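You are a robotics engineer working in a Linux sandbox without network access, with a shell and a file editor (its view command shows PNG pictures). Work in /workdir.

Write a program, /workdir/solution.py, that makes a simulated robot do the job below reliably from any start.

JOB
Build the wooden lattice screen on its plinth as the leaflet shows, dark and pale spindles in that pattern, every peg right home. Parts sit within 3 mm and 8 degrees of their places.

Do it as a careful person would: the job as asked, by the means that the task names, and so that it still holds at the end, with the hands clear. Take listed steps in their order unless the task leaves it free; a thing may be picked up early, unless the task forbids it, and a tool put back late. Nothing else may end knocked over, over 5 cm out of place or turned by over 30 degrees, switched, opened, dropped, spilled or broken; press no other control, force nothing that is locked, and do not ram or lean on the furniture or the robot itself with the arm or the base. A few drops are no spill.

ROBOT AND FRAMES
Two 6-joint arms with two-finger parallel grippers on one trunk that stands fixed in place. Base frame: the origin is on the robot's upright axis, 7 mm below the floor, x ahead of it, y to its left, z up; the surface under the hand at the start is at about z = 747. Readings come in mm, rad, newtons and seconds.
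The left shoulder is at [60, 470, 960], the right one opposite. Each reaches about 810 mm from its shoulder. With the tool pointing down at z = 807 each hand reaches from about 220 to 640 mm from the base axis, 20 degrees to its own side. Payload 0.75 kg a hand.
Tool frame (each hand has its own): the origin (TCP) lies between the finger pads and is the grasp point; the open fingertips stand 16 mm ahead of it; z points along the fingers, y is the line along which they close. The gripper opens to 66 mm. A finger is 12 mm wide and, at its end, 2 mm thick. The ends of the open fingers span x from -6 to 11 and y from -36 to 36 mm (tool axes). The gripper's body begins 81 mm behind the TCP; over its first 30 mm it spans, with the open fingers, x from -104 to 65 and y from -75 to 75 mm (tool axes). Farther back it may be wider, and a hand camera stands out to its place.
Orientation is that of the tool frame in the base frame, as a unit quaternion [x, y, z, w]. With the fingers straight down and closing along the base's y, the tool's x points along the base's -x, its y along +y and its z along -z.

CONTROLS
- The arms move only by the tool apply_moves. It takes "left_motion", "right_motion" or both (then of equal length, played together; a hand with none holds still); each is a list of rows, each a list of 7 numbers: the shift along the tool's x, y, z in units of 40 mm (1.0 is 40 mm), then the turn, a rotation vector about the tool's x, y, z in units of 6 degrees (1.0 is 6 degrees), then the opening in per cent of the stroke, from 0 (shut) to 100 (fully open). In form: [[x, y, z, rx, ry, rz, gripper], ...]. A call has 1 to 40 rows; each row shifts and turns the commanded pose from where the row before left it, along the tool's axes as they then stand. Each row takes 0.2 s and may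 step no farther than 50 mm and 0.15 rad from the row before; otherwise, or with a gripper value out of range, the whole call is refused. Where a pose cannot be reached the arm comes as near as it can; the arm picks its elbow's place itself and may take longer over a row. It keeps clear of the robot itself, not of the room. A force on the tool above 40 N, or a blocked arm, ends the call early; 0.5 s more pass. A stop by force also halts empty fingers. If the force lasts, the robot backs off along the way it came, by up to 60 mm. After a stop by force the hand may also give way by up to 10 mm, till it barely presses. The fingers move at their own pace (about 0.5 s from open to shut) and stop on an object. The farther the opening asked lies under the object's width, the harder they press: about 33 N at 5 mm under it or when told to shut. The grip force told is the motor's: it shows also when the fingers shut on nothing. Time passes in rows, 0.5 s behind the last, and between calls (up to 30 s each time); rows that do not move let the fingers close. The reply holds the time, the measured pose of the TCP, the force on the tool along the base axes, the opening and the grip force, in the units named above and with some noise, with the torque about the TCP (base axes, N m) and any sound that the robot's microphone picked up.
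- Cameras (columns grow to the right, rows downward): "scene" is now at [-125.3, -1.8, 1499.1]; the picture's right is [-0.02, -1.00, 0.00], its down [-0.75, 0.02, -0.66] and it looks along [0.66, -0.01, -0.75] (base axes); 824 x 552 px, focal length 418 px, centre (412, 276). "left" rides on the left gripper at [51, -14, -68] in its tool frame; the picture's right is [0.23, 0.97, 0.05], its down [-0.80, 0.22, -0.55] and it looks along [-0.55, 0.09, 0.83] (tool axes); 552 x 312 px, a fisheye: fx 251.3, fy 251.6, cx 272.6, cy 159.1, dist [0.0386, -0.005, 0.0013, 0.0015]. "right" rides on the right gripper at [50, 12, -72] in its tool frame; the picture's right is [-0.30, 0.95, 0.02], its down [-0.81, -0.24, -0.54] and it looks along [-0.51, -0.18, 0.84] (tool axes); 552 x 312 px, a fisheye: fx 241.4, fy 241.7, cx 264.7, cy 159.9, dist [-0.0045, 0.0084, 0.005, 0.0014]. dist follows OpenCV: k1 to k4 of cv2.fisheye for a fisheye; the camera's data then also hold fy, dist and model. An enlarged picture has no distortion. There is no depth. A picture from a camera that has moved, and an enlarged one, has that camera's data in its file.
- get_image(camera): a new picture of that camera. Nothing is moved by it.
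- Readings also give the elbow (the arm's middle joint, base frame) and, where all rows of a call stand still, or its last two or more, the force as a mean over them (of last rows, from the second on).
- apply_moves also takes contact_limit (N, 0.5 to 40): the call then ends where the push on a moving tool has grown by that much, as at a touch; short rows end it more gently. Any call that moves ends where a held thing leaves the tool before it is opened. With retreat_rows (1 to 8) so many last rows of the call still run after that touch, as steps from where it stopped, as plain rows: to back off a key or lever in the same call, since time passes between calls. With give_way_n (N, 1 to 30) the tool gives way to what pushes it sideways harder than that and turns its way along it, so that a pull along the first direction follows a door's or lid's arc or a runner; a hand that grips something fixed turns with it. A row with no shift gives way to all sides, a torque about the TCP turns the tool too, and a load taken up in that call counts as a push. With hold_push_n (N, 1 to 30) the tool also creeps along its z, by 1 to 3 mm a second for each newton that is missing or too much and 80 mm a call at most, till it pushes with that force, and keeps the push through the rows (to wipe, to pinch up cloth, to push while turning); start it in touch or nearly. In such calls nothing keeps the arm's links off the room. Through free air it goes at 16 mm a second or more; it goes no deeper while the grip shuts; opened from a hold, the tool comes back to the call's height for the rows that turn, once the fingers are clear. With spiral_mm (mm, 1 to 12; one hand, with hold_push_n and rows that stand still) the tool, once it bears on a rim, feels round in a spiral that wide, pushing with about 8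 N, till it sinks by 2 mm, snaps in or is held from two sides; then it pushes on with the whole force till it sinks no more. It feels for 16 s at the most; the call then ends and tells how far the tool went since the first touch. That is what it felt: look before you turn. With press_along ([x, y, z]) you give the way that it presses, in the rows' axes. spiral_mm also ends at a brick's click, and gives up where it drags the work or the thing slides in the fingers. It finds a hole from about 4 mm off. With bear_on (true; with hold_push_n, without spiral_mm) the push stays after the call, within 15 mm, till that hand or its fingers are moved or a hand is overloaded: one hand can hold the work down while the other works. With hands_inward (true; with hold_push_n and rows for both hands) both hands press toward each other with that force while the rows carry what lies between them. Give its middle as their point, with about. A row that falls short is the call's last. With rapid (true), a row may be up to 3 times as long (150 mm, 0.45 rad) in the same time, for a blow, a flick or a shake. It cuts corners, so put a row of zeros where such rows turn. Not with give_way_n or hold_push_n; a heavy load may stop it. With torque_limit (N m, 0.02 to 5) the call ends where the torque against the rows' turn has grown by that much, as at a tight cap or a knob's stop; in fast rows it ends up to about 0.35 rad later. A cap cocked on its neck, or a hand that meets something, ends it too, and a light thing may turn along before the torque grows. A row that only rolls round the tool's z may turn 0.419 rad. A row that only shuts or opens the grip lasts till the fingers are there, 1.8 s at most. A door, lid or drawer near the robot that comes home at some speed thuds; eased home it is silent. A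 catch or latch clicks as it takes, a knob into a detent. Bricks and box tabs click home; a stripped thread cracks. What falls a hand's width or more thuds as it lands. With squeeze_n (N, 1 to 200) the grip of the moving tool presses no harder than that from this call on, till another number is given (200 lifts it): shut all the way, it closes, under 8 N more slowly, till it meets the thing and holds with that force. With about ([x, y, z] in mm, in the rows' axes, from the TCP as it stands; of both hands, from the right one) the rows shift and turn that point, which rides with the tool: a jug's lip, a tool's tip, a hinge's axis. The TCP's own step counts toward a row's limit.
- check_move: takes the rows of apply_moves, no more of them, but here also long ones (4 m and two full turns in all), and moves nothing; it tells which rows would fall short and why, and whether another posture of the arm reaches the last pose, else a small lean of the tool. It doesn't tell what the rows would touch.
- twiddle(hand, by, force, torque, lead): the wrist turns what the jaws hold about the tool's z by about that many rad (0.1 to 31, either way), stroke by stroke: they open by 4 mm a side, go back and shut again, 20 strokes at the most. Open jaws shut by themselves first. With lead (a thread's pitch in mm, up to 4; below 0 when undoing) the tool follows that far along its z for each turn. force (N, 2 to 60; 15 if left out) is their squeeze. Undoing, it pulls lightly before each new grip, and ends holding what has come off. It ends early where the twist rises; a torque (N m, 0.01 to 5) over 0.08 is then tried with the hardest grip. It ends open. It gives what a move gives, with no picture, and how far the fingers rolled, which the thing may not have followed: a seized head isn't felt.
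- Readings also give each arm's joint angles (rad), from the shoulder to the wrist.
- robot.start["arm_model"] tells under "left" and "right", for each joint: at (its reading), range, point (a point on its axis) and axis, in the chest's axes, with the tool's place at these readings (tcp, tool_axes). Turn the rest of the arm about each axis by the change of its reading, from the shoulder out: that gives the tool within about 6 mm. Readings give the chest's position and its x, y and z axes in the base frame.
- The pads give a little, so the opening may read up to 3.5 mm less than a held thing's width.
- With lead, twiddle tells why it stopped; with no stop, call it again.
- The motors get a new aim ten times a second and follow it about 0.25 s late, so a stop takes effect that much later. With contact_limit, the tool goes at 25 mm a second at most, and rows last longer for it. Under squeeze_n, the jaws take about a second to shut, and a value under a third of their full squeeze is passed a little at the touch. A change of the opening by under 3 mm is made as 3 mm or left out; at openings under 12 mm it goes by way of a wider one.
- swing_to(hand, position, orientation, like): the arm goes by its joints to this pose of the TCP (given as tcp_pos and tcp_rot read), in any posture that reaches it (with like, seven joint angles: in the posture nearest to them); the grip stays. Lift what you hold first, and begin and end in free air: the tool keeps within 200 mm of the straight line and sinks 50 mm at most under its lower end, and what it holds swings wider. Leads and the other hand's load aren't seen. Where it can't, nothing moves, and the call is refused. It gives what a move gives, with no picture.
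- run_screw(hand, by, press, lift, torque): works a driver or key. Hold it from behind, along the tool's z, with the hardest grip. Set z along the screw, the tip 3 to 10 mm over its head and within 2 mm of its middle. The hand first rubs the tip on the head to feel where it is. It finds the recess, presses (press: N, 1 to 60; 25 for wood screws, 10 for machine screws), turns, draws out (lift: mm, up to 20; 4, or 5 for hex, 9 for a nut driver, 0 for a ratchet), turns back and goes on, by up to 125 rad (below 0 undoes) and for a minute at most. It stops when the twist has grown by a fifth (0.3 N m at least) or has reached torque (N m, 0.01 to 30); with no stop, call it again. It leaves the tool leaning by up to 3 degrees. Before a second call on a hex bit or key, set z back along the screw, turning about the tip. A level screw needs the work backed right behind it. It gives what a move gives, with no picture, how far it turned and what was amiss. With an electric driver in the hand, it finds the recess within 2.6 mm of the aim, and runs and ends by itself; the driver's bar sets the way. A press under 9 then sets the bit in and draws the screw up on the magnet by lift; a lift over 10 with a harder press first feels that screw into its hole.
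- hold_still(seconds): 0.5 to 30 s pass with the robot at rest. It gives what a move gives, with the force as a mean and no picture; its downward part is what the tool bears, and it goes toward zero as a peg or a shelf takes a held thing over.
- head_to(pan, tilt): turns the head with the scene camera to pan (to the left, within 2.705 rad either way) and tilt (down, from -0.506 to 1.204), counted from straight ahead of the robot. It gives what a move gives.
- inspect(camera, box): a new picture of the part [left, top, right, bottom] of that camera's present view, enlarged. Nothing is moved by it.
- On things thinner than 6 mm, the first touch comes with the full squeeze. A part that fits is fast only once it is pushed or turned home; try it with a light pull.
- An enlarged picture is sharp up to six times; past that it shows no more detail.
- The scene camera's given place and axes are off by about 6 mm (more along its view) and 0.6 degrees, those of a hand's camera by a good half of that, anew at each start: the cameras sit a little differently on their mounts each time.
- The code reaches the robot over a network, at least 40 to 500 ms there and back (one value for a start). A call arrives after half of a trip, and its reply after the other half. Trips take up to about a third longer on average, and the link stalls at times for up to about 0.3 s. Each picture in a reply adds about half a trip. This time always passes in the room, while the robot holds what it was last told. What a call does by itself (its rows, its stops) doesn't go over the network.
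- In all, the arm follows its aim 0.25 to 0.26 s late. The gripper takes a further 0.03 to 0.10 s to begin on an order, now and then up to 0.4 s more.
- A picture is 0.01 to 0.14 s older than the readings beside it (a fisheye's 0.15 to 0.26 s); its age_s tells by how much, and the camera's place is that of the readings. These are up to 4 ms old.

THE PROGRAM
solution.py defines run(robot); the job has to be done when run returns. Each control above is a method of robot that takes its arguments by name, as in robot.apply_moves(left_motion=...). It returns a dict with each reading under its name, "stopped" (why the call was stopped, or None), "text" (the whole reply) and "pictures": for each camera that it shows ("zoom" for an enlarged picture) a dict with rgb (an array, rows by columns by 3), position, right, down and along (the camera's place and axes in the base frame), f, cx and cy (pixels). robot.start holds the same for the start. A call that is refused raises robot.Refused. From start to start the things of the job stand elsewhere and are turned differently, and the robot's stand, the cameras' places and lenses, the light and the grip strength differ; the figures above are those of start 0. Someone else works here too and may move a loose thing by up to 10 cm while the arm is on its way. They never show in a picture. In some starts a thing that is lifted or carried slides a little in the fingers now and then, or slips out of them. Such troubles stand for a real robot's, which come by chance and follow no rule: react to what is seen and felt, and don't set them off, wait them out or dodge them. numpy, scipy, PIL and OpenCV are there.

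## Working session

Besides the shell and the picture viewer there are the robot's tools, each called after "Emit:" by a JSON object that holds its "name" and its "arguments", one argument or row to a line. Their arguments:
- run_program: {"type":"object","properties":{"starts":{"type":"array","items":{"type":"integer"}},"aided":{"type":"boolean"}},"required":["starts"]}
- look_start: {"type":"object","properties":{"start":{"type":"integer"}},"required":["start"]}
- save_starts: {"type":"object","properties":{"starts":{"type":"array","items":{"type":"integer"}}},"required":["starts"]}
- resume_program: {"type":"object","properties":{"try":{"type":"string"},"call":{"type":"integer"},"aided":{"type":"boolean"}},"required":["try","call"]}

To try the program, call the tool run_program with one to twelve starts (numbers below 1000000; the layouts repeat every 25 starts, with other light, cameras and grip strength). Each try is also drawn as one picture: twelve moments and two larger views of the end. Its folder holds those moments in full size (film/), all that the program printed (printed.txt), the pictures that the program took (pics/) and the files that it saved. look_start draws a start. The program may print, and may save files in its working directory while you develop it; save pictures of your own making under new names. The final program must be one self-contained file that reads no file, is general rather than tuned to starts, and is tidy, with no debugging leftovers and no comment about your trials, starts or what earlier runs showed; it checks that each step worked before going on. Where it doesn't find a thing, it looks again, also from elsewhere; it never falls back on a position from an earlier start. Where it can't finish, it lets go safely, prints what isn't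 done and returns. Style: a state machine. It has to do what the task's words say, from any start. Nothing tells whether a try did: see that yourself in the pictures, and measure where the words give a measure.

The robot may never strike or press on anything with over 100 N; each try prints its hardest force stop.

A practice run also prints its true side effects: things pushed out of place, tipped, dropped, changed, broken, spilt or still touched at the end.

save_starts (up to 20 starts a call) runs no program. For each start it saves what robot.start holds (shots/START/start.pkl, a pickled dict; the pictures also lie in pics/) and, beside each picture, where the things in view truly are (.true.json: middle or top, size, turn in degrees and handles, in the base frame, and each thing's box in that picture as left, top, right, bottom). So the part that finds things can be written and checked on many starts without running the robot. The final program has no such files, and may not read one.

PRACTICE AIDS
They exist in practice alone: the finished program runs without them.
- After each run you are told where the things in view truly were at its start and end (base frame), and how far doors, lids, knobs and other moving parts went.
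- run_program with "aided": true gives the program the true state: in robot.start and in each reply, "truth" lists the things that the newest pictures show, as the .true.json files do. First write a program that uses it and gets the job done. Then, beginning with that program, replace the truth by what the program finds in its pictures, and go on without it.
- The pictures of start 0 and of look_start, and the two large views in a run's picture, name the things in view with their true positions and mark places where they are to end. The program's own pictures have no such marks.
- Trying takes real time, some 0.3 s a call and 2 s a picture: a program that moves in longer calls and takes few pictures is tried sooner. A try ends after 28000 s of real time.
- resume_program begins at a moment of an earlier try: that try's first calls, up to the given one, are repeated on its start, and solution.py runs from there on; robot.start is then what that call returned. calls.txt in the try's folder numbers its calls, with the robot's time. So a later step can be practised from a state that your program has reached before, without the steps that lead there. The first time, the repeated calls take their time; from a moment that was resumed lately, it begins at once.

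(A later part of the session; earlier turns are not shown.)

```bash
cd /workdir
sed -n 76,320p src/62_finding.py; cat tools/d1.py
```

```text
def resting(shape, axes):
    """The pose of a shape that is turned so and rests on the level z = 0, its middle over the origin."""
    points = shape.skin @ axes.T
    return frame(axes, -np.r_[(points.min(0) + points.max(0))[:2] / 2, points[:, 2].min()])


class Plan:
    """The scene camera's views drawn on the level of the mat: their edges, and where wood hides the felt."""

    UNTOLD = 0.5

    def __init__(self, mat, views):
        self.chart = Chart(mat.pose, -mat.HALF - 100, mat.HALF + [-20, 100], 3.0)
        self.views, self.eye = views, local(mat.pose, views[0].eye)
        drawn = [Chart(mat.pose, self.chart.low, mat.HALF + [-17, 103], 1.5).draw(view, blur(view.rgb, 1)) for view in views]
        count, (rows, columns) = sum(seen for _, seen in drawn), self.chart.shape
        rgb = sum(np.float32(rgb) * seen[..., None] for rgb, seen in drawn) / np.maximum(count, 1)[..., None]
        seen = cv2.erode(np.uint8(count > 0), np.ones((9, 9)))[::2, ::2]
        self.edges = np.float32([blur(cv2.dilate(clear * seen, np.ones((3, 3))), 0.7) for clear in Edges(rgb).clear])[:, :rows, :columns] / 255
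        logs, seen = log_colour(cv2.pyrDown(rgb))[:rows, :columns], seen[:rows, :columns]
        felt = felt_colour(logs[seen > 0])
        cells = np.argwhere(cv2.erode(np.uint8(like_felt(logs, felt)), np.ones((3, 3))))
        on_mat = cv2.fillConvexPoly(np.zeros(self.chart.shape), cv2.convexHull(np.int32(cells[:, ::-1])), 1)
        self.wood = np.float32(np.where(seen * on_mat > 0, np.clip((logs - felt) @ [5, -5, 0] - 0.6, 0, 1), self.UNTOLD))

    def cells(self, points, eye):
        """How many cells from the origin an eye sees points on the level."""
        return (eye[:2] + (points[..., :2] - eye[:2]) * eye[2] / (eye[2] - points[..., 2:])) / self.chart.cell

    def silhouette(self, size, origin, eye, shape, pose):
        image = np.zeros(size, np.float32)
        corners = self.cells(carry(pose, shape.boxes[:, None, :3] + shape.boxes[:, None, 3:] * CORNERS), eye)
        for box in np.int32(16 * (origin + corners))[..., ::-1]:
            cv2.fillConvexPoly(image, cv2.convexHull(box), 1, shift=4)
        return image

    def guesses(self, shape, rest, known, count):
        """The poses in which a resting shape would best explain what the known things do not."""
        best, yaws = np.full(self.chart.shape, -1, np.float32), np.zeros(self.chart.shape)
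        explained = np.zeros(self.chart.shape, np.float32)
        for thing in known:
            explained += self.silhouette(self.chart.shape, -self.chart.low / self.chart.cell, self.eye, thing.shape,
                                         inverse(self.chart.pose) @ thing.pose)
        wood = np.pad(np.where(explained > 0, 0.3, self.wood), 63, constant_values=self.UNTOLD)
        edges = np.pad(self.edges * (explained == 0), ((0, 0), (63, 63), (63, 63)))
        for band in np.array_split(np.arange(self.chart.shape[1]), 4):
            eye = self.eye - [-100, self.chart.low[1] + band.mean() * self.chart.cell, 0]
            for yaw in np.radians(np.arange(0, 180, 3)):
                pose = frame(about_z(yaw)) @ rest
                inner = self.silhouette((127, 127), 63, eye, shape, pose)
                rim = cv2.dilate(inner, np.ones((5, 5))) - inner
                score = 0.4 * cv2.matchTemplate(wood[:, band[0]:band[-1] + 127], inner / inner.sum() - 0.6 * rim / rim.sum(), cv2.TM_CCORR)
                points, tangents = shape.outline(local(pose, eye))
                cells = self.cells(carry(pose, points), eye)
                ways = self.cells(carry(pose, points + tangents), eye) - cells
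                bins = np.round(-heading(ways.T) * BINS / np.pi).astype(int) % BINS
                weights = np.float32((np.bincount(bins)[bins] + 10) ** -0.5)
                for k, (i, j), weight in zip(bins, np.round(cells + [63, 63 + band[0]]).astype(int), weights / weights.sum()):
                    score += weight * edges[k, i:i + len(score), j:j + len(band)]
                yaws[:, band] = np.where(score > best[:, band], yaw, yaws[:, band])
                best[:, band] = np.maximum(score, best[:, band])
        self.best = best  # DEV
        return [frame(self.chart.pose[:3, :3] @ about_z(yaws[tuple(cell)]), self.chart.points(cell))
                for cell in peaks(best, count, 5)]


def overlaps(thing, others):
    return len(others) > 0 and (gaps(thing.skin, solids_of(others)).min(0) < 1).mean() > 0.25


def best_fit(fits):
    return max(fits, key=lambda fit: fit.quality)


def best_first(finds, known):
    """Yields things in the order of their quality, but for those that lie where another one does."""
    known = list(known)
    for quality, thing in sorted(finds, key=lambda find: -find[0]):
        thing.quality = quality  # DEV
        if not overlaps(thing, known):
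            known.append(thing)
            yield thing


def find_lying(kind, shape, plan, views, known):
    """Yields the long things of a kind that lie on the mat or beside it, on whichever face."""
    level, solids, finds = about_y(QUARTER * (kind == "stile")), solids_of(known), []
    spread = (7, 3, 1, 0, 0, 1.5, 0.03 * (kind == "plinth"))
    for faces in FACES[kind]:
        rests = [resting(shape, about_z(QUARTER * yaw) @ about_x(QUARTER * roll) @ level) for roll, yaw in faces]
        for guess in plan.guesses(shape, rests[0], known, 14):
            if overlaps(Thing(kind, shape, guess @ rests[0]), known):
                continue
            fit = best_fit(Fit(shape, guess @ rest, spread, plan.views, solids, about=guess) for rest in rests)
            if kind in ("bar", "rail") and fit.quality > 0.5:
                starts = (fit.pose @ frame(position=(x * shape.scale, 0, 0)) for x in (-52, 0, 52))
                fit = best_fit(Fit(shape, start, (1, 1, 0.5, 0, 0, 0.5), plan.views, solids) for start in starts)
            QS.append((kind, fit.quality, fit.share, fit.pose[:3, 3]))  # DEV
            if fit.quality > SURE[kind] - 0.12 and fit.share > 0.45:
                again = Fit(shape, fit.pose, (2, 2, 3, 2, 0.7, 0.4, spread[6]), views, solids, about=guess)
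                QS.append((kind + "2", again.quality, again.share, again.pose[:3, 3] - fit.pose[:3, 3]))  # DEV
                if max(fit.quality, again.quality) > SURE[kind]:
                    finds.append((max(fit.quality, again.quality), Thing(kind, shape, again.pose)))
    yield from best_first(finds, known)


def groove_pose(pose, scale, views):
    """A stile's pose, turned by quarters so that its x comes out of the face with the stripe down its middle."""
    poses, stripes = [pose @ frame(about_z(QUARTER * k)) for k in range(4)], []
    across = (-8.5, -3, -1, 1, 3, 8.5)
    side = scale * np.array([[(12, y, z) for y in across] for z in np.linspace(60, 155, 12)])
    top = scale * np.array([[(x, y, 160) for y in across] for x in np.linspace(7, 10.5, 6)])
    for turned in poses:
        contrasts = [0.05]
        for view, (face, normal) in itertools.product(views, ((side, turned[:3, 0]), (top, turned[:3, 2]))):
            points, sight = carry(turned, face), unit(view.eye - carry(turned, face[-1, 2]))
            pixels = np.float32(view.project(points))
            seen = view.inside(pixels) & ~hidden(points.reshape(-1, 3), view.eye, view.solids).reshape(-1, 6)
            if sight @ normal > 0.2 and sight @ turned[:3, 0] > -0.4 and seen.all(1).sum() > 3:
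                shades = cv2.remap(view.edges.tones, pixels, None, cv2.INTER_LINEAR)[seen.all(1), :, 0]
                steps = np.minimum(np.abs(shades - shades[:, :1]), np.abs(shades - shades[:, -1:]))
                contrasts.append(np.median(steps.max(1)))
        stripes.append(np.mean(contrasts))
    return poses[np.argmax(stripes)]


def poll(mat, views, images, heights):
    """The mean of images, one for each view, at the points over the mat. Returns it by height, and its chart."""
    chart = Chart(mat.pose, -mat.HALF - 30, mat.HALF + [-60, 30], 3.0)
    votes, voters = np.zeros((2, len(heights), *chart.shape), np.float32)
    for view, image in zip(views, images):
        coarse = np.stack(np.meshgrid(*(np.arange(4, n, 8) for n in view.size)), -1)
        free = ~hidden(view.eye + 300 * view.rays(coarse.reshape(-1, 2)), view.eye, view.solids)
        free = cv2.resize(np.float32(free.reshape(coarse.shape[:2])), tuple(map(int, view.size)))
        image = cv2.merge([np.float32(image) * free, free])
        for k, height in enumerate(heights):
            drawn = chart.draw(view, image, height)[0]
            votes[k] += drawn[..., 0]
            voters[k] += drawn[..., 1]
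    return (votes + 0.15) / (voters + 0.6), chart


def find_standing_stiles(shape, mat, views, known):
    """Yields the stiles that stand upright: where all views show dark wood at all heights."""
    known = list(known)
    dark = [(view.edges.tones[..., 0] < np.log(125)) & (view.edges.tones[..., 1] > 0.33) for view in views]
    votes, chart = poll(mat, views, dark, shape.scale * np.linspace(25, 170, 8))
    votes = blur(votes.mean(0), 2)
    for cell in peaks(votes, 8, 8):
        foot = chart.points(cell * 1.0, 17.5 * shape.scale)
        if votes[tuple(cell)] < 0.45 or overlaps(Thing("stile", shape, frame(None, foot)), known):
            continue
        fit = best_fit(Fit(shape, frame(about_z(yaw), foot), (4, 4, 3, 0.7, 0.7, 12), views, solids_of(known))
                       for yaw in np.radians([0, 120, 240]))
        fit = Fit(shape, groove_pose(fit.pose, shape.scale, views), (1, 1, 1, 0.3, 0.3, 3), views, solids_of(known))
        log("stile", votes[tuple(cell)], fit.quality)
        if fit.quality > SURE["stile"]:
            known.append(Thing("stile", shape, fit.pose))
            yield known[-1]


def roundness(view, radius, z):
    """For every other pixel, how well the edges round it outline a ball at about a height."""
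    pixels = np.stack(np.meshgrid(*(np.arange(0, n, 2) for n in view.size)), -1)
    rays = view.rays(pixels)
    middles = view.eye + rays * (z - view.eye[2]) / np.minimum(rays[..., 2:], -0.2)
    right = unit(np.cross(view.pose[:3, 1], rays))
    spans = [np.float32(view.project(middles + radius * way) - pixels) for way in (right, np.cross(rays, right))]
    total = np.zeros(pixels.shape[:2], np.float32)
    for angle in np.arange(16, dtype=np.float32) * np.pi / 8:
        c, s = np.cos(angle), np.sin(angle)
        rim = np.float32(pixels) + c * spans[0] + s * spans[1]
        total += view.edges.near(rim[..., 0], rim[..., 1], np.array([c, s]), 6)
    return cv2.resize(total / (16 * 255), tuple(map(int, view.size)))


def belly_guesses(shape, mat, views, known, count):
    """The points over the mat at which most views show a ball the size of a spindle's belly."""
    heights = np.arange(10, 52, 4.0)
    votes, chart = poll(mat, views, [roundness(view, 10.8 * shape.scale, mat.z + 27) for view in views], heights)
    points = np.array([chart.points(cell * 1.0, heights[votes[:, cell[0], cell[1]].argmax()])
                       for cell in peaks(votes.max(0), 8 * count, 2)])
    return points[gaps(points, solids_of(known)).min(0) > 6][:count]


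def spindles_near(shape, point, views, axes, shifts):
    """Of some directions and some shifts from a point, the poses of a spindle that best suit the views."""
    score = np.zeros((len(axes), len(shifts)))
    for view in views:
        if view.inside(view.project(point), 10) and not hidden(point[None], view.eye, view.solids)[0]:
            sight = unit(view.eye - point)
            z = axes * np.where(axes @ sight < 0, -1, 1)[:, None]
            y = unit(np.cross(z, sight))
            outlines = shape.aspects[np.round(np.degrees(np.arccos(z @ sight)) / 10).astype(int)]
            points, tangents = (outlines[..., k:k + 3] @ np.stack([np.cross(y, z), y, z], 1) for k in (0, 3))
            pixels = view.project(point + points)
            normals = (view.project(point + points + 0.1 * tangents) - pixels)[..., ::-1] * [1, -1]
            moves = np.float32(view.project(point + shifts) - view.project(point))
            u, v = (np.float32(pixels[..., k, None]) + moves[:, k] for k in (0, 1))
            score += view.edges.near(u, v, normals, 4).mean(1) / 255
            core = point + axes[:, None] * shape.scale * np.array([0, -24, -17, 17, 24])[:, None]
            tones = cv2.remap(view.edges.tones, np.float32(view.project(core)), None, cv2.INTER_LINEAR)
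            score -= 0.25 * np.minimum(norm(tones[:, 1:] - tones[:, :1]), 0.8).mean(1, keepdims=True)
    for _ in range(min(len(axes), 3)):
        axis, shift = np.unravel_index(score.argmax(), score.shape)
        yield frame(about_z(heading(axes[axis])) @ about_y(np.arccos(axes[axis, 2])), point + shifts[shift])
        score[np.abs(axes @ axes[axis]) > 0.85] = -np.inf


def tone_of(pose, views):
    """Whether the spindle at a pose is dark or pale, as against the felt in the same views."""
    shades = []
    for view in views:
        pixel, felt = view.project(pose[:3, 3]), felt_colour(log_colour(view.rgb[::6, ::6]).reshape(-1, 3))
        if felt is not None and view.inside(pixel, 6) and not hidden(pose[None, :3, 3], view.eye, view.solids)[0]:
            shades.append(np.median(log_colour(cv2.getRectSubPix(view.rgb, (11, 11), tuple(pixel)))[..., 1]) - felt[1])
    TS.append(np.median(shades))  # DEV
    return "pale" if shades and np.median(shades) > 0.04 else "dark"
TS = []  # DEV


def find_spindles(shape, mat, views, known):
    """Yields the spindles that stand, lean or lie about, the doubtful ones last."""
    known, doubtful = list(known), []
    dice = np.random.default_rng(0)
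    rises, turns = 1 - np.arange(300) / 300, 2.4 * np.arange(300)
    axes = np.c_[np.sqrt(1 - rises[:, None] ** 2) * np.c_[np.cos(turns), np.sin(turns)], rises]
    searches = [(UP[None], np.c_[1.3 * dice.normal(size=(600, 2)), np.linspace(-19, 5, 600)]),
                (axes, dice.normal(size=(30, 3)) * [1.1, 1.1, 1.8])]
    for point in belly_guesses(shape, mat, views, known, 100):
        if gaps(point[None], solids_of(known)).min() > 4:
            fit = best_fit(Fit(shape, pose, (1.5, 1.5, 1.5, 6, 6, 0), views, solids_of(known))
                           for search in searches for pose in spindles_near(shape, point, views, *search))
            found = Thing("spindle", shape, fit.pose, tone_of(fit.pose, views))
            found.quality = fit.quality; QS.append(("spindle", fit.quality, fit.share, fit.pose[:3, 3]))  # DEV
            if fit.quality > SURE["spindle"] and not overlaps(found, known):
                known.append(found)
                yield found
            elif fit.quality > SURE["spindle"] - 0.04:
                doubtful.append((fit.quality, found))
    yield from best_first(doubtful, known)
QS = []  # DEV
# unified dataset: ds/V{n}.pkl = (builder before survey, mosaic); ds/L{n}.pkl = builder after survey
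exec(open('/workdir/tools/lib.py').read())
def log(*a): pass
for st in sys.argv[1:]:
    d=[os.path.basename(x) for x in glob.glob('runs/016_start'+st)+glob.glob('runs/024_start'+st)][0]
    if d.startswith('016'):
        head,arms,mat,mosaic,V,leaf=load_state('runs/%s/survey2.pkl'%d)
        for v in mosaic+V:
            if 'blinds' not in v.__dict__: v.blinds=carry_planes(inverse(v.pose),v.__dict__.get('solids',np.zeros((0,6,4))))
        B=Bench.__new__(Bench); B.mat=mat; B.arms=arms; B.head=head; B.plinth=None; B.shapes=make_shapes(.96); B.loose=[]; B.places=[]; pose=mat.pose
        B.fixtures=[slab(pose, (0, 0, -55), (900, 1200, 50)), slab(frame(), (-20, 0, 740), (200, 600, 95)),slab(pose, (0, -700, 0), (400, 200, 60)), slab(pose, (0, 700, 0), (400, 200, 60))]
        b=Builder.__new__(Builder); b.bench=B; b.setbacks=0; b.shunned=[]; b.views=V[:4]+V[9:13]
        for v in leaf:
            c=card_corners(v)
            if c is not None and read_pattern(v,c): b.pattern=read_pattern(v,c); B.fixtures.append(card_in_room(v,c,mat.z)); break
    else: b,mosaic=load_state('runs/%s/survey.pkl'%d); B=b.bench
    save_state((b,mosaic),'ds/V%s.pkl'%st)
    t0=time.time(); QS.clear(); B.mosaic=lambda p:mosaic; b.survey(); del B.mosaic; save_state(b,'ds/L%s.pkl'%st)
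    F=B.built+B.loose; T=truth_of(d)
    A=np.array([t.middle for t in F if t.kind in('plinth','stile')]); C=np.array([min((t['centre'] for t in T),key=lambda c:norm(a-c)) for a in A])
    M=cv2.estimateAffinePartial2D(np.float32(C[:,:2]),np.float32(A[:,:2]),method=cv2.LMEDS)[0]
    for t in T: t['p']=np.r_[M@np.r_[t['centre'][:2],1],t['centre'][2]+(A-C)[:,2].mean()]
    bad=[(t['name'],t['centre']) for t in T for f in [min(F,key=lambda f:norm(f.middle-t['p']))] if norm(f.middle-t['p'])>4 or (f.tone and f.tone[0]!=t['name'][0])]
    false={kind:round(max([q for k,q,s,p in QS if k==kind and s>.45 and all(norm(p-f.pose[:3,3])>30 for f in F if f.kind==kind)],default=0),2) for kind in SURE}
    true={kind:round(min([getattr(f,'quality',1) for f in F if f.kind==kind],default=0),2) for kind in SURE}; true['plinth']=max(q for k,q,s,p in QS if k=='plinth')
    print(st,len(F),{k:B.missing(k) for k in KIT if B.missing(k)},bad,' '.join('%s %d/%d'%(k[:3],100*true[k],100*false[k]) for k in SURE if k!='stile'),'%.0fs'%(time.time()-t0),flush=True)
```

```bash
cd /workdir && wc -l src/* solution.py
```

```text
   114 src/00_geometry.py
    77 src/10_camera.py
   274 src/20_arm.py
   193 src/30_mat.py
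   218 src/40_shapes.py
   196 src/50_fitting.py
    59 src/60_leaflet.py
   317 src/62_finding.py
   302 src/70_planning.py
   214 src/75_bench.py
   508 src/80_builder.py
  2576 solution.py
  5048 total
```

```bash
cd /workdir && cat src/80_builder.py
```

```text
# ---------------------------------------------------------------- the job

ENTRY = {"spindle": 9.0, "bar": 9.0, "stile": 12.0, "rail": 28.0, "crest": 10.0}
# The stages by which a stile takes the tongues of the bars. Each has the stile's turn and then, for the lower
# and the upper tongue, how far the foremost lip of the groove reaches past its end and pushes it aside.
OUTSIDE, BESIDE, PUSHING, TOUCHING, AROUND = np.array([(0.5, -4, -3.5, -4, -4), (0.5, 2.2, -3.5, 2.6, -4), (0.45, 2.1, 1.5, 2.6, 3.8),
                                                       (0.42, 2.2, 0, 2.8, 0.5), (0.15, 4.3, 0.4, 4.8, 0.5)])


def places_of(pattern, shapes, plinth):
    """The places of the parts on the plinth, in the order of the leaflet."""
    steps = []
    for row, tones in enumerate(pattern):
        if row:
            steps.append(("bar", None, 0, 4 + 60 * row))
        steps += [("spindle", tones[k], COLUMNS[k], 44 + 60 * row) for k in (0, 3, 1, 2)]
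    steps += [("stile", None, x, 24) for x in POSTS] + [("rail", None, 0, 184), ("crest", None, 0, 202)]
    return [Place(kind, shapes[kind], tone, plinth, frame(about_z(np.pi * (x > 0)), plinth.shape.scale * np.array([x, 0, z])))
            for kind, tone, x, z in steps]


class Builder:
    """The state machine. Each state returns the next one, and a setback leads to recover."""

    def __init__(self, robot):
        self.bench = Bench(robot)
        self.views, self.pattern = None, None
        self.job, self.arm, self.grip, self.error = None, None, None, np.eye(4)
        self.setbacks, self.searches, self.tries, self.shunned = 0, 0, 0, []

    def run(self):
        state = self.calibrate
        while state is not None:
            checkpoint(self, state)  # DEV
            try:
                state = state()
            except (Setback, self.bench.robot.Refused) as setback:
                print(f"In state {state.__name__}: {setback}.")
                log("SETBACK", state.__name__, setback)
                self.setbacks += 1
                state = self.recover if self.setbacks < 10 else self.give_up

    # getting ready

    def calibrate(self):
        self.views = self.bench.calibrate()
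        return self.read_leaflet

    def read_leaflet(self):
        bench = self.bench
        for radius in (260, 300, 235, 350):
            view = bench.head.look(carry(bench.mat.pose, [300, 0, 0]), radius)
            corners = card_corners(view)
            self.pattern = None if corners is None else read_pattern(view, corners)
            if self.pattern is not None:
                bench.fixtures.append(card_in_room(view, corners, bench.mat.z))
                return self.survey
        raise Setback("the leaflet cannot be read")

    def survey(self):
        bench = self.bench
        mosaic = bench.mosaic(bench.mat.pose)
        bench.find_plinth(mosaic, self.views)
        bench.find_loose(mosaic, self.views)
        bench.places = places_of(self.pattern, bench.shapes, bench.plinth)
        self.views = None  # DEV
        return self.choose

    # fetching a part

    @property
    def to_do(self):
        return [place for place in self.bench.places if not place.filled]

    def stops_for(self, part, arms):
        """Where a part may wait near some arms: on the mat, or a stile also in a rack's free socket."""
        bench = self.bench
        stops = open_places(part, bench.mat, arms, bench.things, 1 if part.kind == "stile" else 2)
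        for rack, k in itertools.product([thing for thing in bench.loose if thing.kind == "rack"], range(8)):
            socket = Place("stile", part.shape, None, rack, frame(about_z(k * np.pi / 4), part.shape.scale * STILE_HOLE))
            if part.kind == "stile" and not overlaps(socket, [thing for thing in bench.loose if thing not in (part, rack)]):
                stops.append(socket)
        return stops

    def plan(self, parts, places):
        """The cheapest transfer, with the more stops to choose from the harder it is."""
        bench = self.bench
        job = Transfer(bench.arms, parts, places, bench.things, self.shunned)
        if job.cost > 4.5:
            job.add_stops(self.stops_for(parts[0], bench.arms))
        if job.cost > 9:
            job.add_stops([stop for arm in bench.arms for stop in self.stops_for(parts[0], [arm])])
        job.stances = job.obstacles = job.onward = None  # DEV
        return job if job.take else None

    def plan_aside(self, thing, spot):
        """A transfer that takes a thing away from a spot."""
        stops = [stop for arm in self.bench.arms for stop in self.stops_for(thing, [arm])]
        return self.plan([thing], [stop for stop in stops if norm(stop.skin - spot).min() > 90])

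    def choose(self):
        """Plans how a part gets to the next place. What is in the way is moved aside first."""
        if not self.to_do:
            return self.finish
        place, loose = self.to_do[0], [thing for thing in self.bench.loose if thing.kind != "rack"]
        parts = [thing for thing in loose if str(thing) == str(place)]
        parts.sort(key=lambda part: part.middle @ place.pose[:3, 0])
        choices = [[part] for part in parts] if place.kind == "stile" or len(parts) < 2 else [parts]
        stray = next((thing for thing in loose if gaps(thing.skin, solids_of([place])).min() < 3), None)
        if stray is None:
            self.job = next(filter(None, (self.plan(choice, [place]) for choice in choices)), None)
        else:
            self.job = self.plan([stray], [place]) if stray in parts else self.plan_aside(stray, place.middle)
        if self.job is None and self.searches:
            pairs = [(norm(thing.skin - part.middle).min(), thing, part) for part in parts for thing in loose if thing is not part]
            jobs = (self.plan_aside(thing, part.middle) for gap, thing, part in sorted(pairs, key=lambda pair: pair[0]) if gap < 80)
            self.job = next(filter(None, jobs), None)
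        if self.job is None:
            return self.search
        self.arm, self.tries = self.job.take.arm, 0
        log("JOB", len(self.bench.built), self.job.take.thing, self.arm.side, "cost %.1f" % self.job.cost, self.job.take.hold.name, "from", self.job.take.thing.middle, "to", self.job.give.thing.middle, "" if self.job.give.thing is place else "VIA", self.job.take.joints, self.job.give.joints)
        return self.approach

    def approach(self):
        """Brings the open hand over the part, and checks that the part is still there."""
        bench, arm, take = self.bench, self.arm, self.job.take
        for other in bench.arms:
            if other is not arm:
                bench.park(other)
        bench.travel(arm, take.hover)
        arm.set_grip(take.opening)
        part, others = take.thing, [thing for thing in bench.loose + bench.built if thing is not take.thing]
        views = [arm.look(), bench.head.look(part.middle, part.size / 2 + 25)]
        self.shunned.append(take.tool)
        reckoned = views[0].pose
        self.error = bench.register(views[0]).pose @ inverse(reckoned)
        fit = Fit(part.shape, part.pose, (1.5, 1.5, 1, *[150 / part.size] * 3), views, solids_of(others), frame(position=part.middle))
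        log("  refit", [(len(s.weights), round(float(s.weights.mean()), 2)) for s in fit.sights], deg6(step_between(part.pose, fit.pose)), "err", carry(self.error, part.middle) - part.middle)
        note_sights(fit.sights)  # DEV
        if fit.quality < 0.42:
            bench.loose.remove(part)
            raise Setback(f"the {part.kind} is no longer where it was")
        part.pose = fit.pose
        return self.grasp

    def grasp(self):
        arm, take = self.arm, self.job.take
        tool = inverse(self.error) @ take.thing.pose @ take.relative
        slack = (1.2, 1.2, 1.2, 0.02, 0.02, 0.02)
        arm.glide(shifted(tool, 0.55 * take.way_out))
        arm.settle(shifted(tool, 0.5 * take.way_out), PINCH, (1.5, 1.5, 5, 0.03, 0.03, 0.03))
        arm.glide(tool, 8)
        miss = arm.settle(tool, PINCH, slack, 3)
        log("  at part", deg6(miss))
        if norm(miss[:3]) > 5:
            raise Setback(f"the fingers do not get round the {take.thing.kind}")
        self.grip = inverse(take.relative)
        self.bench.loose.remove(take.thing)
        arm.set_grip(0)
        log("  shut", arm.opening, take.hold.width)
        self.check_grip()
        arm.glide(shifted(arm.pose, 42 * UP), 10)
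        self.check_grip()
        self.shunned.pop()
        return self.redirect if take.hold.skewed else self.carry

    @property
    def gripped(self):
        return -6 < self.arm.opening - self.job.take.hold.width < 3

    def check_grip(self):
        if not self.gripped:
            raise Setback(f"the {self.job.take.thing} does not sit in the fingers")

    @property
    def held(self):
        """The part in the fingers, in the arm's reckoning."""
        part = self.job.take.thing
        return Thing(part.kind, part.shape, self.arm.pose @ self.grip, part.tone)

    @property
    def load(self):
        """Points of the part in the fingers, in the tool frame."""
        return np.zeros((0, 3)) if self.grip is None else carry(self.grip, box_points(self.held.shape.boxes, 16))

    def doubt(self, size):
        """How the part may have moved in the fingers."""
        turns = (2, 6, 2) if self.held.kind == "spindle" else (1.2, 2, 1)
        return Doubt(self.arm.pose @ PINCH, size * np.array([2, 0.7, 2, *turns]))

    def carry(self):
        """Brings the part over its place."""
        give, place = self.job.give, self.job.give.thing
        over = self.arm.reach(shifted(give.tool, self.offset(ENTRY[place.kind] + 16, 20)), give.joints)
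        if over is None:
            raise Setback("the place is out of reach")
        self.bench.travel(self.arm, over, self.load)
        if self.arm.empty:
            raise Setback(f"the {place} has slipped out of the fingers")
        return self.align if place.pegged else self.set_down

    # fitting it

    @property
    def place(self):
        return self.job.give.thing

    @property
    def entry(self):
        return ENTRY[self.place.kind] * self.place.shape.scale

    def offset(self, height, outward=0.0):
        """From the place to a point over it. A stile comes from outside, for the bars' tongues to enter its groove."""
        return height * UP - outward * self.place.pose[:3, 0] * self.place.tongued

    def gauge(self, size):
        """Measures the held part against its place. Returns how far its ends are from theirs, in the base's axes."""
        self.check_grip()
        place = self.job.give.thing
        gauging = self.bench.gauge(self.arm, place, self.held, self.doubt(size))
        if gauging.quality < 0.4:
            gauging = self.bench.gauge(self.arm, place, self.held, self.doubt(3))
        if gauging.quality < 0.35:
            raise Setback(f"the {place.kind} in the fingers cannot be made out")
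        self.error, self.grip = gauging.error, inverse(self.arm.pose) @ gauging.pose
        return misfit(place, self.error @ gauging.pose)

    def tool_for(self, pose):
        """The tool pose that puts the held part at a pose."""
        return inverse(self.error) @ pose @ inverse(self.grip)

    @property
    def foot(self):
        """The point of the held part that meets its seat first."""
        ends = carry(self.held.pose, ends_of(self.place.shape))
        return ends[ends[:, 2].argmin()] if self.place.kind in ("spindle", "stile") else ends.mean(0)

    @property
    def inward(self):
        """The way to aim off, since the soft arm lets a peg that meets something slip the other way."""
        return unit((self.arm.links(self.arm.joints)[1] + 0.1 * self.arm.shoulder - 1.1 * self.foot) * [1, 1, 0])

    @property
    def height(self):
        """How far the held part is over its place."""
        return misfit(self.place, self.error @ self.held.pose)[:, 2].mean()

    def bring(self, offset, step=6.0, precision=None, free=True):
        """Moves the held part to an offset from its place, and trims it there to within so many mm."""
        arm, place = self.arm, self.place
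        tool = self.tool_for(shifted(nearest_twin(place, self.held.pose), offset))
        arm.glide(tool, step, free)
        if precision is not None:
            turns = {"spindle": (0.05, 0.05, 0.2), "stile": (0.015, 0.015, 0.06)}.get(place.kind, (0.02, 0.02, 0.008))
            miss = arm.settle(tool, frame(position=local(arm.pose, self.foot)), precision * np.array([1, 1, 2.5, *turns]), 7)
            log("  trimmed", deg6(miss))
        log("  brought", offset, "now", misfit(place, self.error @ self.held.pose).ravel(), "out", unit((self.foot - arm.shoulder)[:2]))

    def align(self):
        """Lines the part up just over its holes."""
        outward = 11 * ((self.gauge(1) @ self.offset(0, 1)).mean() > 4)
        if norm(step_between(self.tool_for(nearest_twin(self.place, self.held.pose)), self.job.give.tool)[3:]) > 0.25:
            self.lift_clear()
            return self.redirect
        self.bring(self.offset(self.entry + 7, outward))
        self.gauge(0.4)
        return self.engage if outward else self.insert

    @property
    def side(self):
        """The side from which a stile is turned in."""
        return (-1, 1)[self.job.give.lead_in]

    def lip(self, side):
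        """Where a lip of the raised stile's groove passes the two bars, in the stile's frame."""
        return self.place.shape.scale * np.array([(12, -4.65 * side, z) for z in (50, 110)]) - (self.entry + 6) * UP

    def overlap(self, side, tongues):
        """How far a lip reaches past the end of each tongue, and past its side."""
        lip = local(self.place.pose, carry(self.error @ self.held.pose, self.lip(side)))[:, :2]
        return (lip - tongues) * [1, side] + [0, 3.9 * self.place.shape.scale]

    def at_tongues(self, stage, tongues):
        """The tool pose for a stage of turning a stile in."""
        scale = self.place.shape.scale
        low, high = tongues + (stage[1:].reshape(2, 2) - [0, 3.9 * scale]) * [1, self.side]
        lean = turn(np.cross(UP, np.r_[high - low, 0]) / (60 * scale))
        lip = frame(lean @ about_z(self.side * stage[0]), (*low, 50 * scale))
        return self.tool_for(self.place.pose @ lip @ frame(position=-self.lip(self.side)[0]))

    def engage(self):
        """Lays one lip of the stile's groove against the tongues."""
        arm, tongues = self.arm, self.bench.tongues(self.place, self.held)
        arm.glide(self.at_tongues(OUTSIDE, tongues))
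        self.gauge(0.5)
        beside = self.at_tongues(BESIDE, tongues)
        arm.glide(beside, 3)
        arm.settle(beside, frame(position=local(arm.pose, self.held.middle)), (0.8, 0.8, 2, 0.012, 0.012, 0.05))
        arm.glide(self.at_tongues(PUSHING, tongues), 2)
        return self.turn_in

    def turn_in(self):
        """Turns the other lip round the tongues, which lean on the first. If one stays outside, the stile backs off."""
        arm, tongues = self.arm, self.bench.tongues(self.place, self.held)
        log("  pushed", self.overlap(self.side, tongues).ravel())
        tongues[:, 1] += self.side * np.clip(self.overlap(self.side, tongues)[:, 1].max(), -1, 1)
        stages = np.linspace(TOUCHING, AROUND, 8)
        arm.follow([arm.nearest_posture(self.at_tongues(stage, tongues), arm.joints) for stage in stages], False)
        depths = self.overlap(-self.side, self.bench.tongues(self.place, self.held))[:, 0]
        log("  turned", self.overlap(self.side, tongues).ravel() - AROUND[1:], "depths", depths)
        if depths.min() > 1.2:
            return self.insert
        stages = np.vstack([stages[::-1], np.linspace(TOUCHING, TOUCHING + BESIDE - PUSHING, 5), TOUCHING + OUTSIDE - PUSHING])
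        arm.follow([arm.nearest_posture(self.at_tongues(stage, tongues), arm.joints) for stage in stages], False)
        return self.try_again

    def enter(self, mouth):
        """Lowers the part past the height at which pegs meet their holes, and works them in. Returns whether they went."""
        self.bring((mouth - 5) * UP + 0.8 * self.inward, 2.5, free=False)
        for push in (0.2, 0.5):
            if self.height > mouth - 2.5:
                forces = [push * self.inward + side * np.cross(UP, self.inward) - 2 * UP for side in (0, 0, 0.3, -0.3, 0)]
                self.arm.press(self.foot, forces)
                log("  pressed", misfit(self.place, self.error @ self.held.pose).ravel())
        return self.height < mouth - 2.5

    def insert(self):
        """Lowers the part home. If a peg misses its hole, the part is lifted again."""
        self.bring((self.entry + 3) * UP + 0.5 * self.inward, 3, 0.55)
        entered = self.enter(self.entry)
        if entered and self.place.kind == "rail":
            misses = self.gauge(0.6)
            log("  half", misses.ravel())
            entered = misses[:, 2].max() < self.entry - 1.5 and self.enter(ENTRY["spindle"])
        if entered:
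            self.bring(-0.5 * UP, 3, free=False)
        misses = self.gauge(0.6)
        log("  inserted", misses.ravel())
        if misses[:, 2].max() < 5.5 and norm(misses[:, :2]).min() < 2.5 and norm(misses[:, :2]).max() < 6:
            return self.release
        self.arm.glide(shifted(self.arm.pose, (self.entry + 8 - misses[:, 2].min()) * UP), 5)
        return self.try_again

    def try_again(self):
        self.tries += 1
        log("AGAIN", self.tries)
        if self.tries > 5:
            self.shunned.append(self.job.give.tool)
            raise Setback(f"the {self.place} does not go home")
        return self.align

    def measure_grip(self):
        """Measures how the part sits in the fingers, even if it has turned far in them."""
        bench, arm, part = self.bench, self.arm, self.held
        views = [arm.look(), bench.head.look(part.middle, part.size / 2 + 25)]
        reckoned, doubt, fits = views[0].pose, self.doubt(1.5), []
        self.error = bench.register(views[0]).pose @ inverse(reckoned)
        squared = inverse(self.job.take.hold.square) @ self.job.take.hold.tool @ self.grip
        for pivot in np.radians([0, -20, 20, -40, 40, -60, 60]):
            for grip in [self.grip, squared][:1 + self.job.take.hold.skewed]:
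                start = self.error @ doubt.about @ frame(about_y(pivot)) @ inverse(PINCH) @ grip
                fits.append(Fit(part.shape, start, doubt.spread, views, about=doubt.about))
            if best_fit(fits).quality > 0.55:
                break
        fit = best_fit(fits)
        log("  held", [round(f.quality, 2) for f in fits], deg6(step_between(part.pose, fit.pose)))
        note_sights(fit.sights)  # DEV
        if fit.quality > 0.35:
            self.grip = inverse(self.error @ arm.pose) @ fit.pose

    def set_down(self):
        """Sets the part on the mat."""
        self.measure_grip()
        self.bring(5 * UP, precision=1.0)
        self.bring(-1 * UP, 2)
        return self.release

    def release(self):
        arm, give = self.arm, self.job.give
        arm.set_grip(give.opening)
        self.grip = None
        arm.glide(shifted(arm.pose, give.way_out), 10)
        return self.check

    def check(self):
        """Sees that the part sits in its place, now that the hand is off it."""
        bench, place = self.bench, self.place
        views = [self.arm.look(), bench.head.look(place.middle, place.size / 2 + 25)]
        views[0].pose = self.error @ views[0].pose
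        fit = Fit(place.shape, place.pose, (1, 1, 1.5, *[120 / place.size] * 3), views,
                  solids_of(bench.built + bench.loose, -0.2), frame(position=place.middle))
        misses = misfit(place, fit.pose)
        log("  check", [(len(s.weights), round(float(s.weights.mean()), 2)) for s in fit.sights], misses.ravel())
        note_sights(fit.sights)  # DEV
        if fit.quality < 0.35:
            raise Setback(f"the {place} is not where it was let go")
        if place.base is not bench.plinth or norm(misses).max() > 3.5:
            bench.loose.append(Thing(place.kind, place.shape, fit.pose, place.tone))
            if place.base is bench.plinth:
                raise Setback(f"the {place} does not sit right")
            return self.choose
        place.filled = True
        self.setbacks, self.searches = max(self.setbacks - 2, 0), 0
        return self.choose if self.to_do and self.to_do[0].kind == place.kind == "spindle" else self.review

    def review(self):
        """Looks the screen over before more is put on it."""
        self.bench.park(self.arm)
        before = self.to_do
        self.bench.review()
        if self.to_do != before:
            raise Setback("parts have left their places")
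        return self.choose

    # setbacks and ends

    def lift_clear(self):
        """Takes the hand up and away from what it is at, with what it holds."""
        arm = self.arm
        if arm.empty:
            self.grip = None
        if self.grip is None:
            ways = [45 * unit(UP - arm.pose[:3, 2])]
        else:
            ways = [35 * UP, self.offset(5, 20)]
        for way in ways if Obstacles(self.bench.things).clearance(arm_balls(arm, arm.joints, tool_balls(arm, self.load))) < 30 else []:
            path = arm.line(arm.pose, shifted(arm.pose, way), 6, arm.joints)
            if path is not None:
                arm.follow(path, False)

    def recover(self):
        """Gets the hands out of the way, and takes stock of the screen and of all that lies about."""
        bench, views = self.bench, []
        if not bench.places:
            return self.calibrate
        if self.arm is not None:
            spot = np.r_[self.arm.pose[:2, 3], bench.mat.z + 20]
            self.lift_clear()
            bench.park(self.arm, self.load)
        for arm in bench.arms:
            bench.park(arm)
        mosaic = bench.mosaic(bench.mat.pose)
        bench.follow_plinth(mosaic)
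        bench.review()
        if self.arm is not None and self.grip is None:
            views = bench.views_round(self.arm, spot)
        bench.find_loose(mosaic, views)
        return self.choose if self.grip is None else self.redirect

    def redirect(self):
        """Plans anew for the part as it now sits in the fingers: to its place at first, or else to the mat."""
        bench, arm, place = self.bench, self.arm, self.place
        self.measure_grip()
        self.tries += 1
        places = open_places(self.held, bench.mat, [arm], bench.things, 2)
        is_open = gaps(place.skin, solids_of(bench.loose)).min(initial=FAR) > 3 and place not in self.to_do[1:]
        if self.tries < 4 and self.gripped and is_open:
            places.insert(0, place)
        hold, obstacles = Hold(inverse(self.grip), self.job.take.hold.width), Obstacles(bench.things)
        for place in places:
            give = best_stance(arm, place, hold, obstacles)
            if give is not None:
                self.job.give = give
                log("REDIRECT", place.middle, give.cost)
                return self.carry
        return self.put_back

    def put_back(self):
        """Takes the part back to where it came from."""
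        arm, take = self.arm, self.job.take
        self.bench.travel(arm, arm.nearest_posture(shifted(take.tool, 42 * UP), take.joints), self.load)
        arm.glide(take.tool, 4, False)
        arm.set_grip(take.opening)
        self.grip = None
        arm.glide(shifted(arm.pose, take.way_out), 10)
        return self.recover

    def search(self):
        """Looks again for a part that is missing or cannot be got at, each time from other places."""
        bench = self.bench
        log("SEARCH", self.searches, self.to_do[0])
        if self.searches == len(SEARCH_SPOTS):
            return self.give_up
        spot, self.searches = SEARCH_SPOTS[self.searches], self.searches + 1
        views = [view for arm in bench.arms for view in bench.views_round(arm, bench.on_side(arm, spot))]
        bench.find_loose(bench.mosaic(bench.mat.pose), views)
        return self.choose

    def finish(self):
        for arm in self.bench.arms:
            self.bench.park(arm)
        print("The lattice screen is built.")

    def give_up(self):
        """Lets go safely, and tells what is not done."""
        try:
            if self.grip is not None:
                self.lift_clear()
                self.put_back()
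            for arm in self.bench.arms if self.bench.fixtures else []:
                self.bench.park(arm)
        except (Setback, self.bench.robot.Refused) as setback:
            print(f"While letting go: {setback}.")
        print("The screen is not finished. Not in place:", ", ".join(map(str, self.to_do)) or "any part")


def run(robot):
    Builder(robot).run()
```

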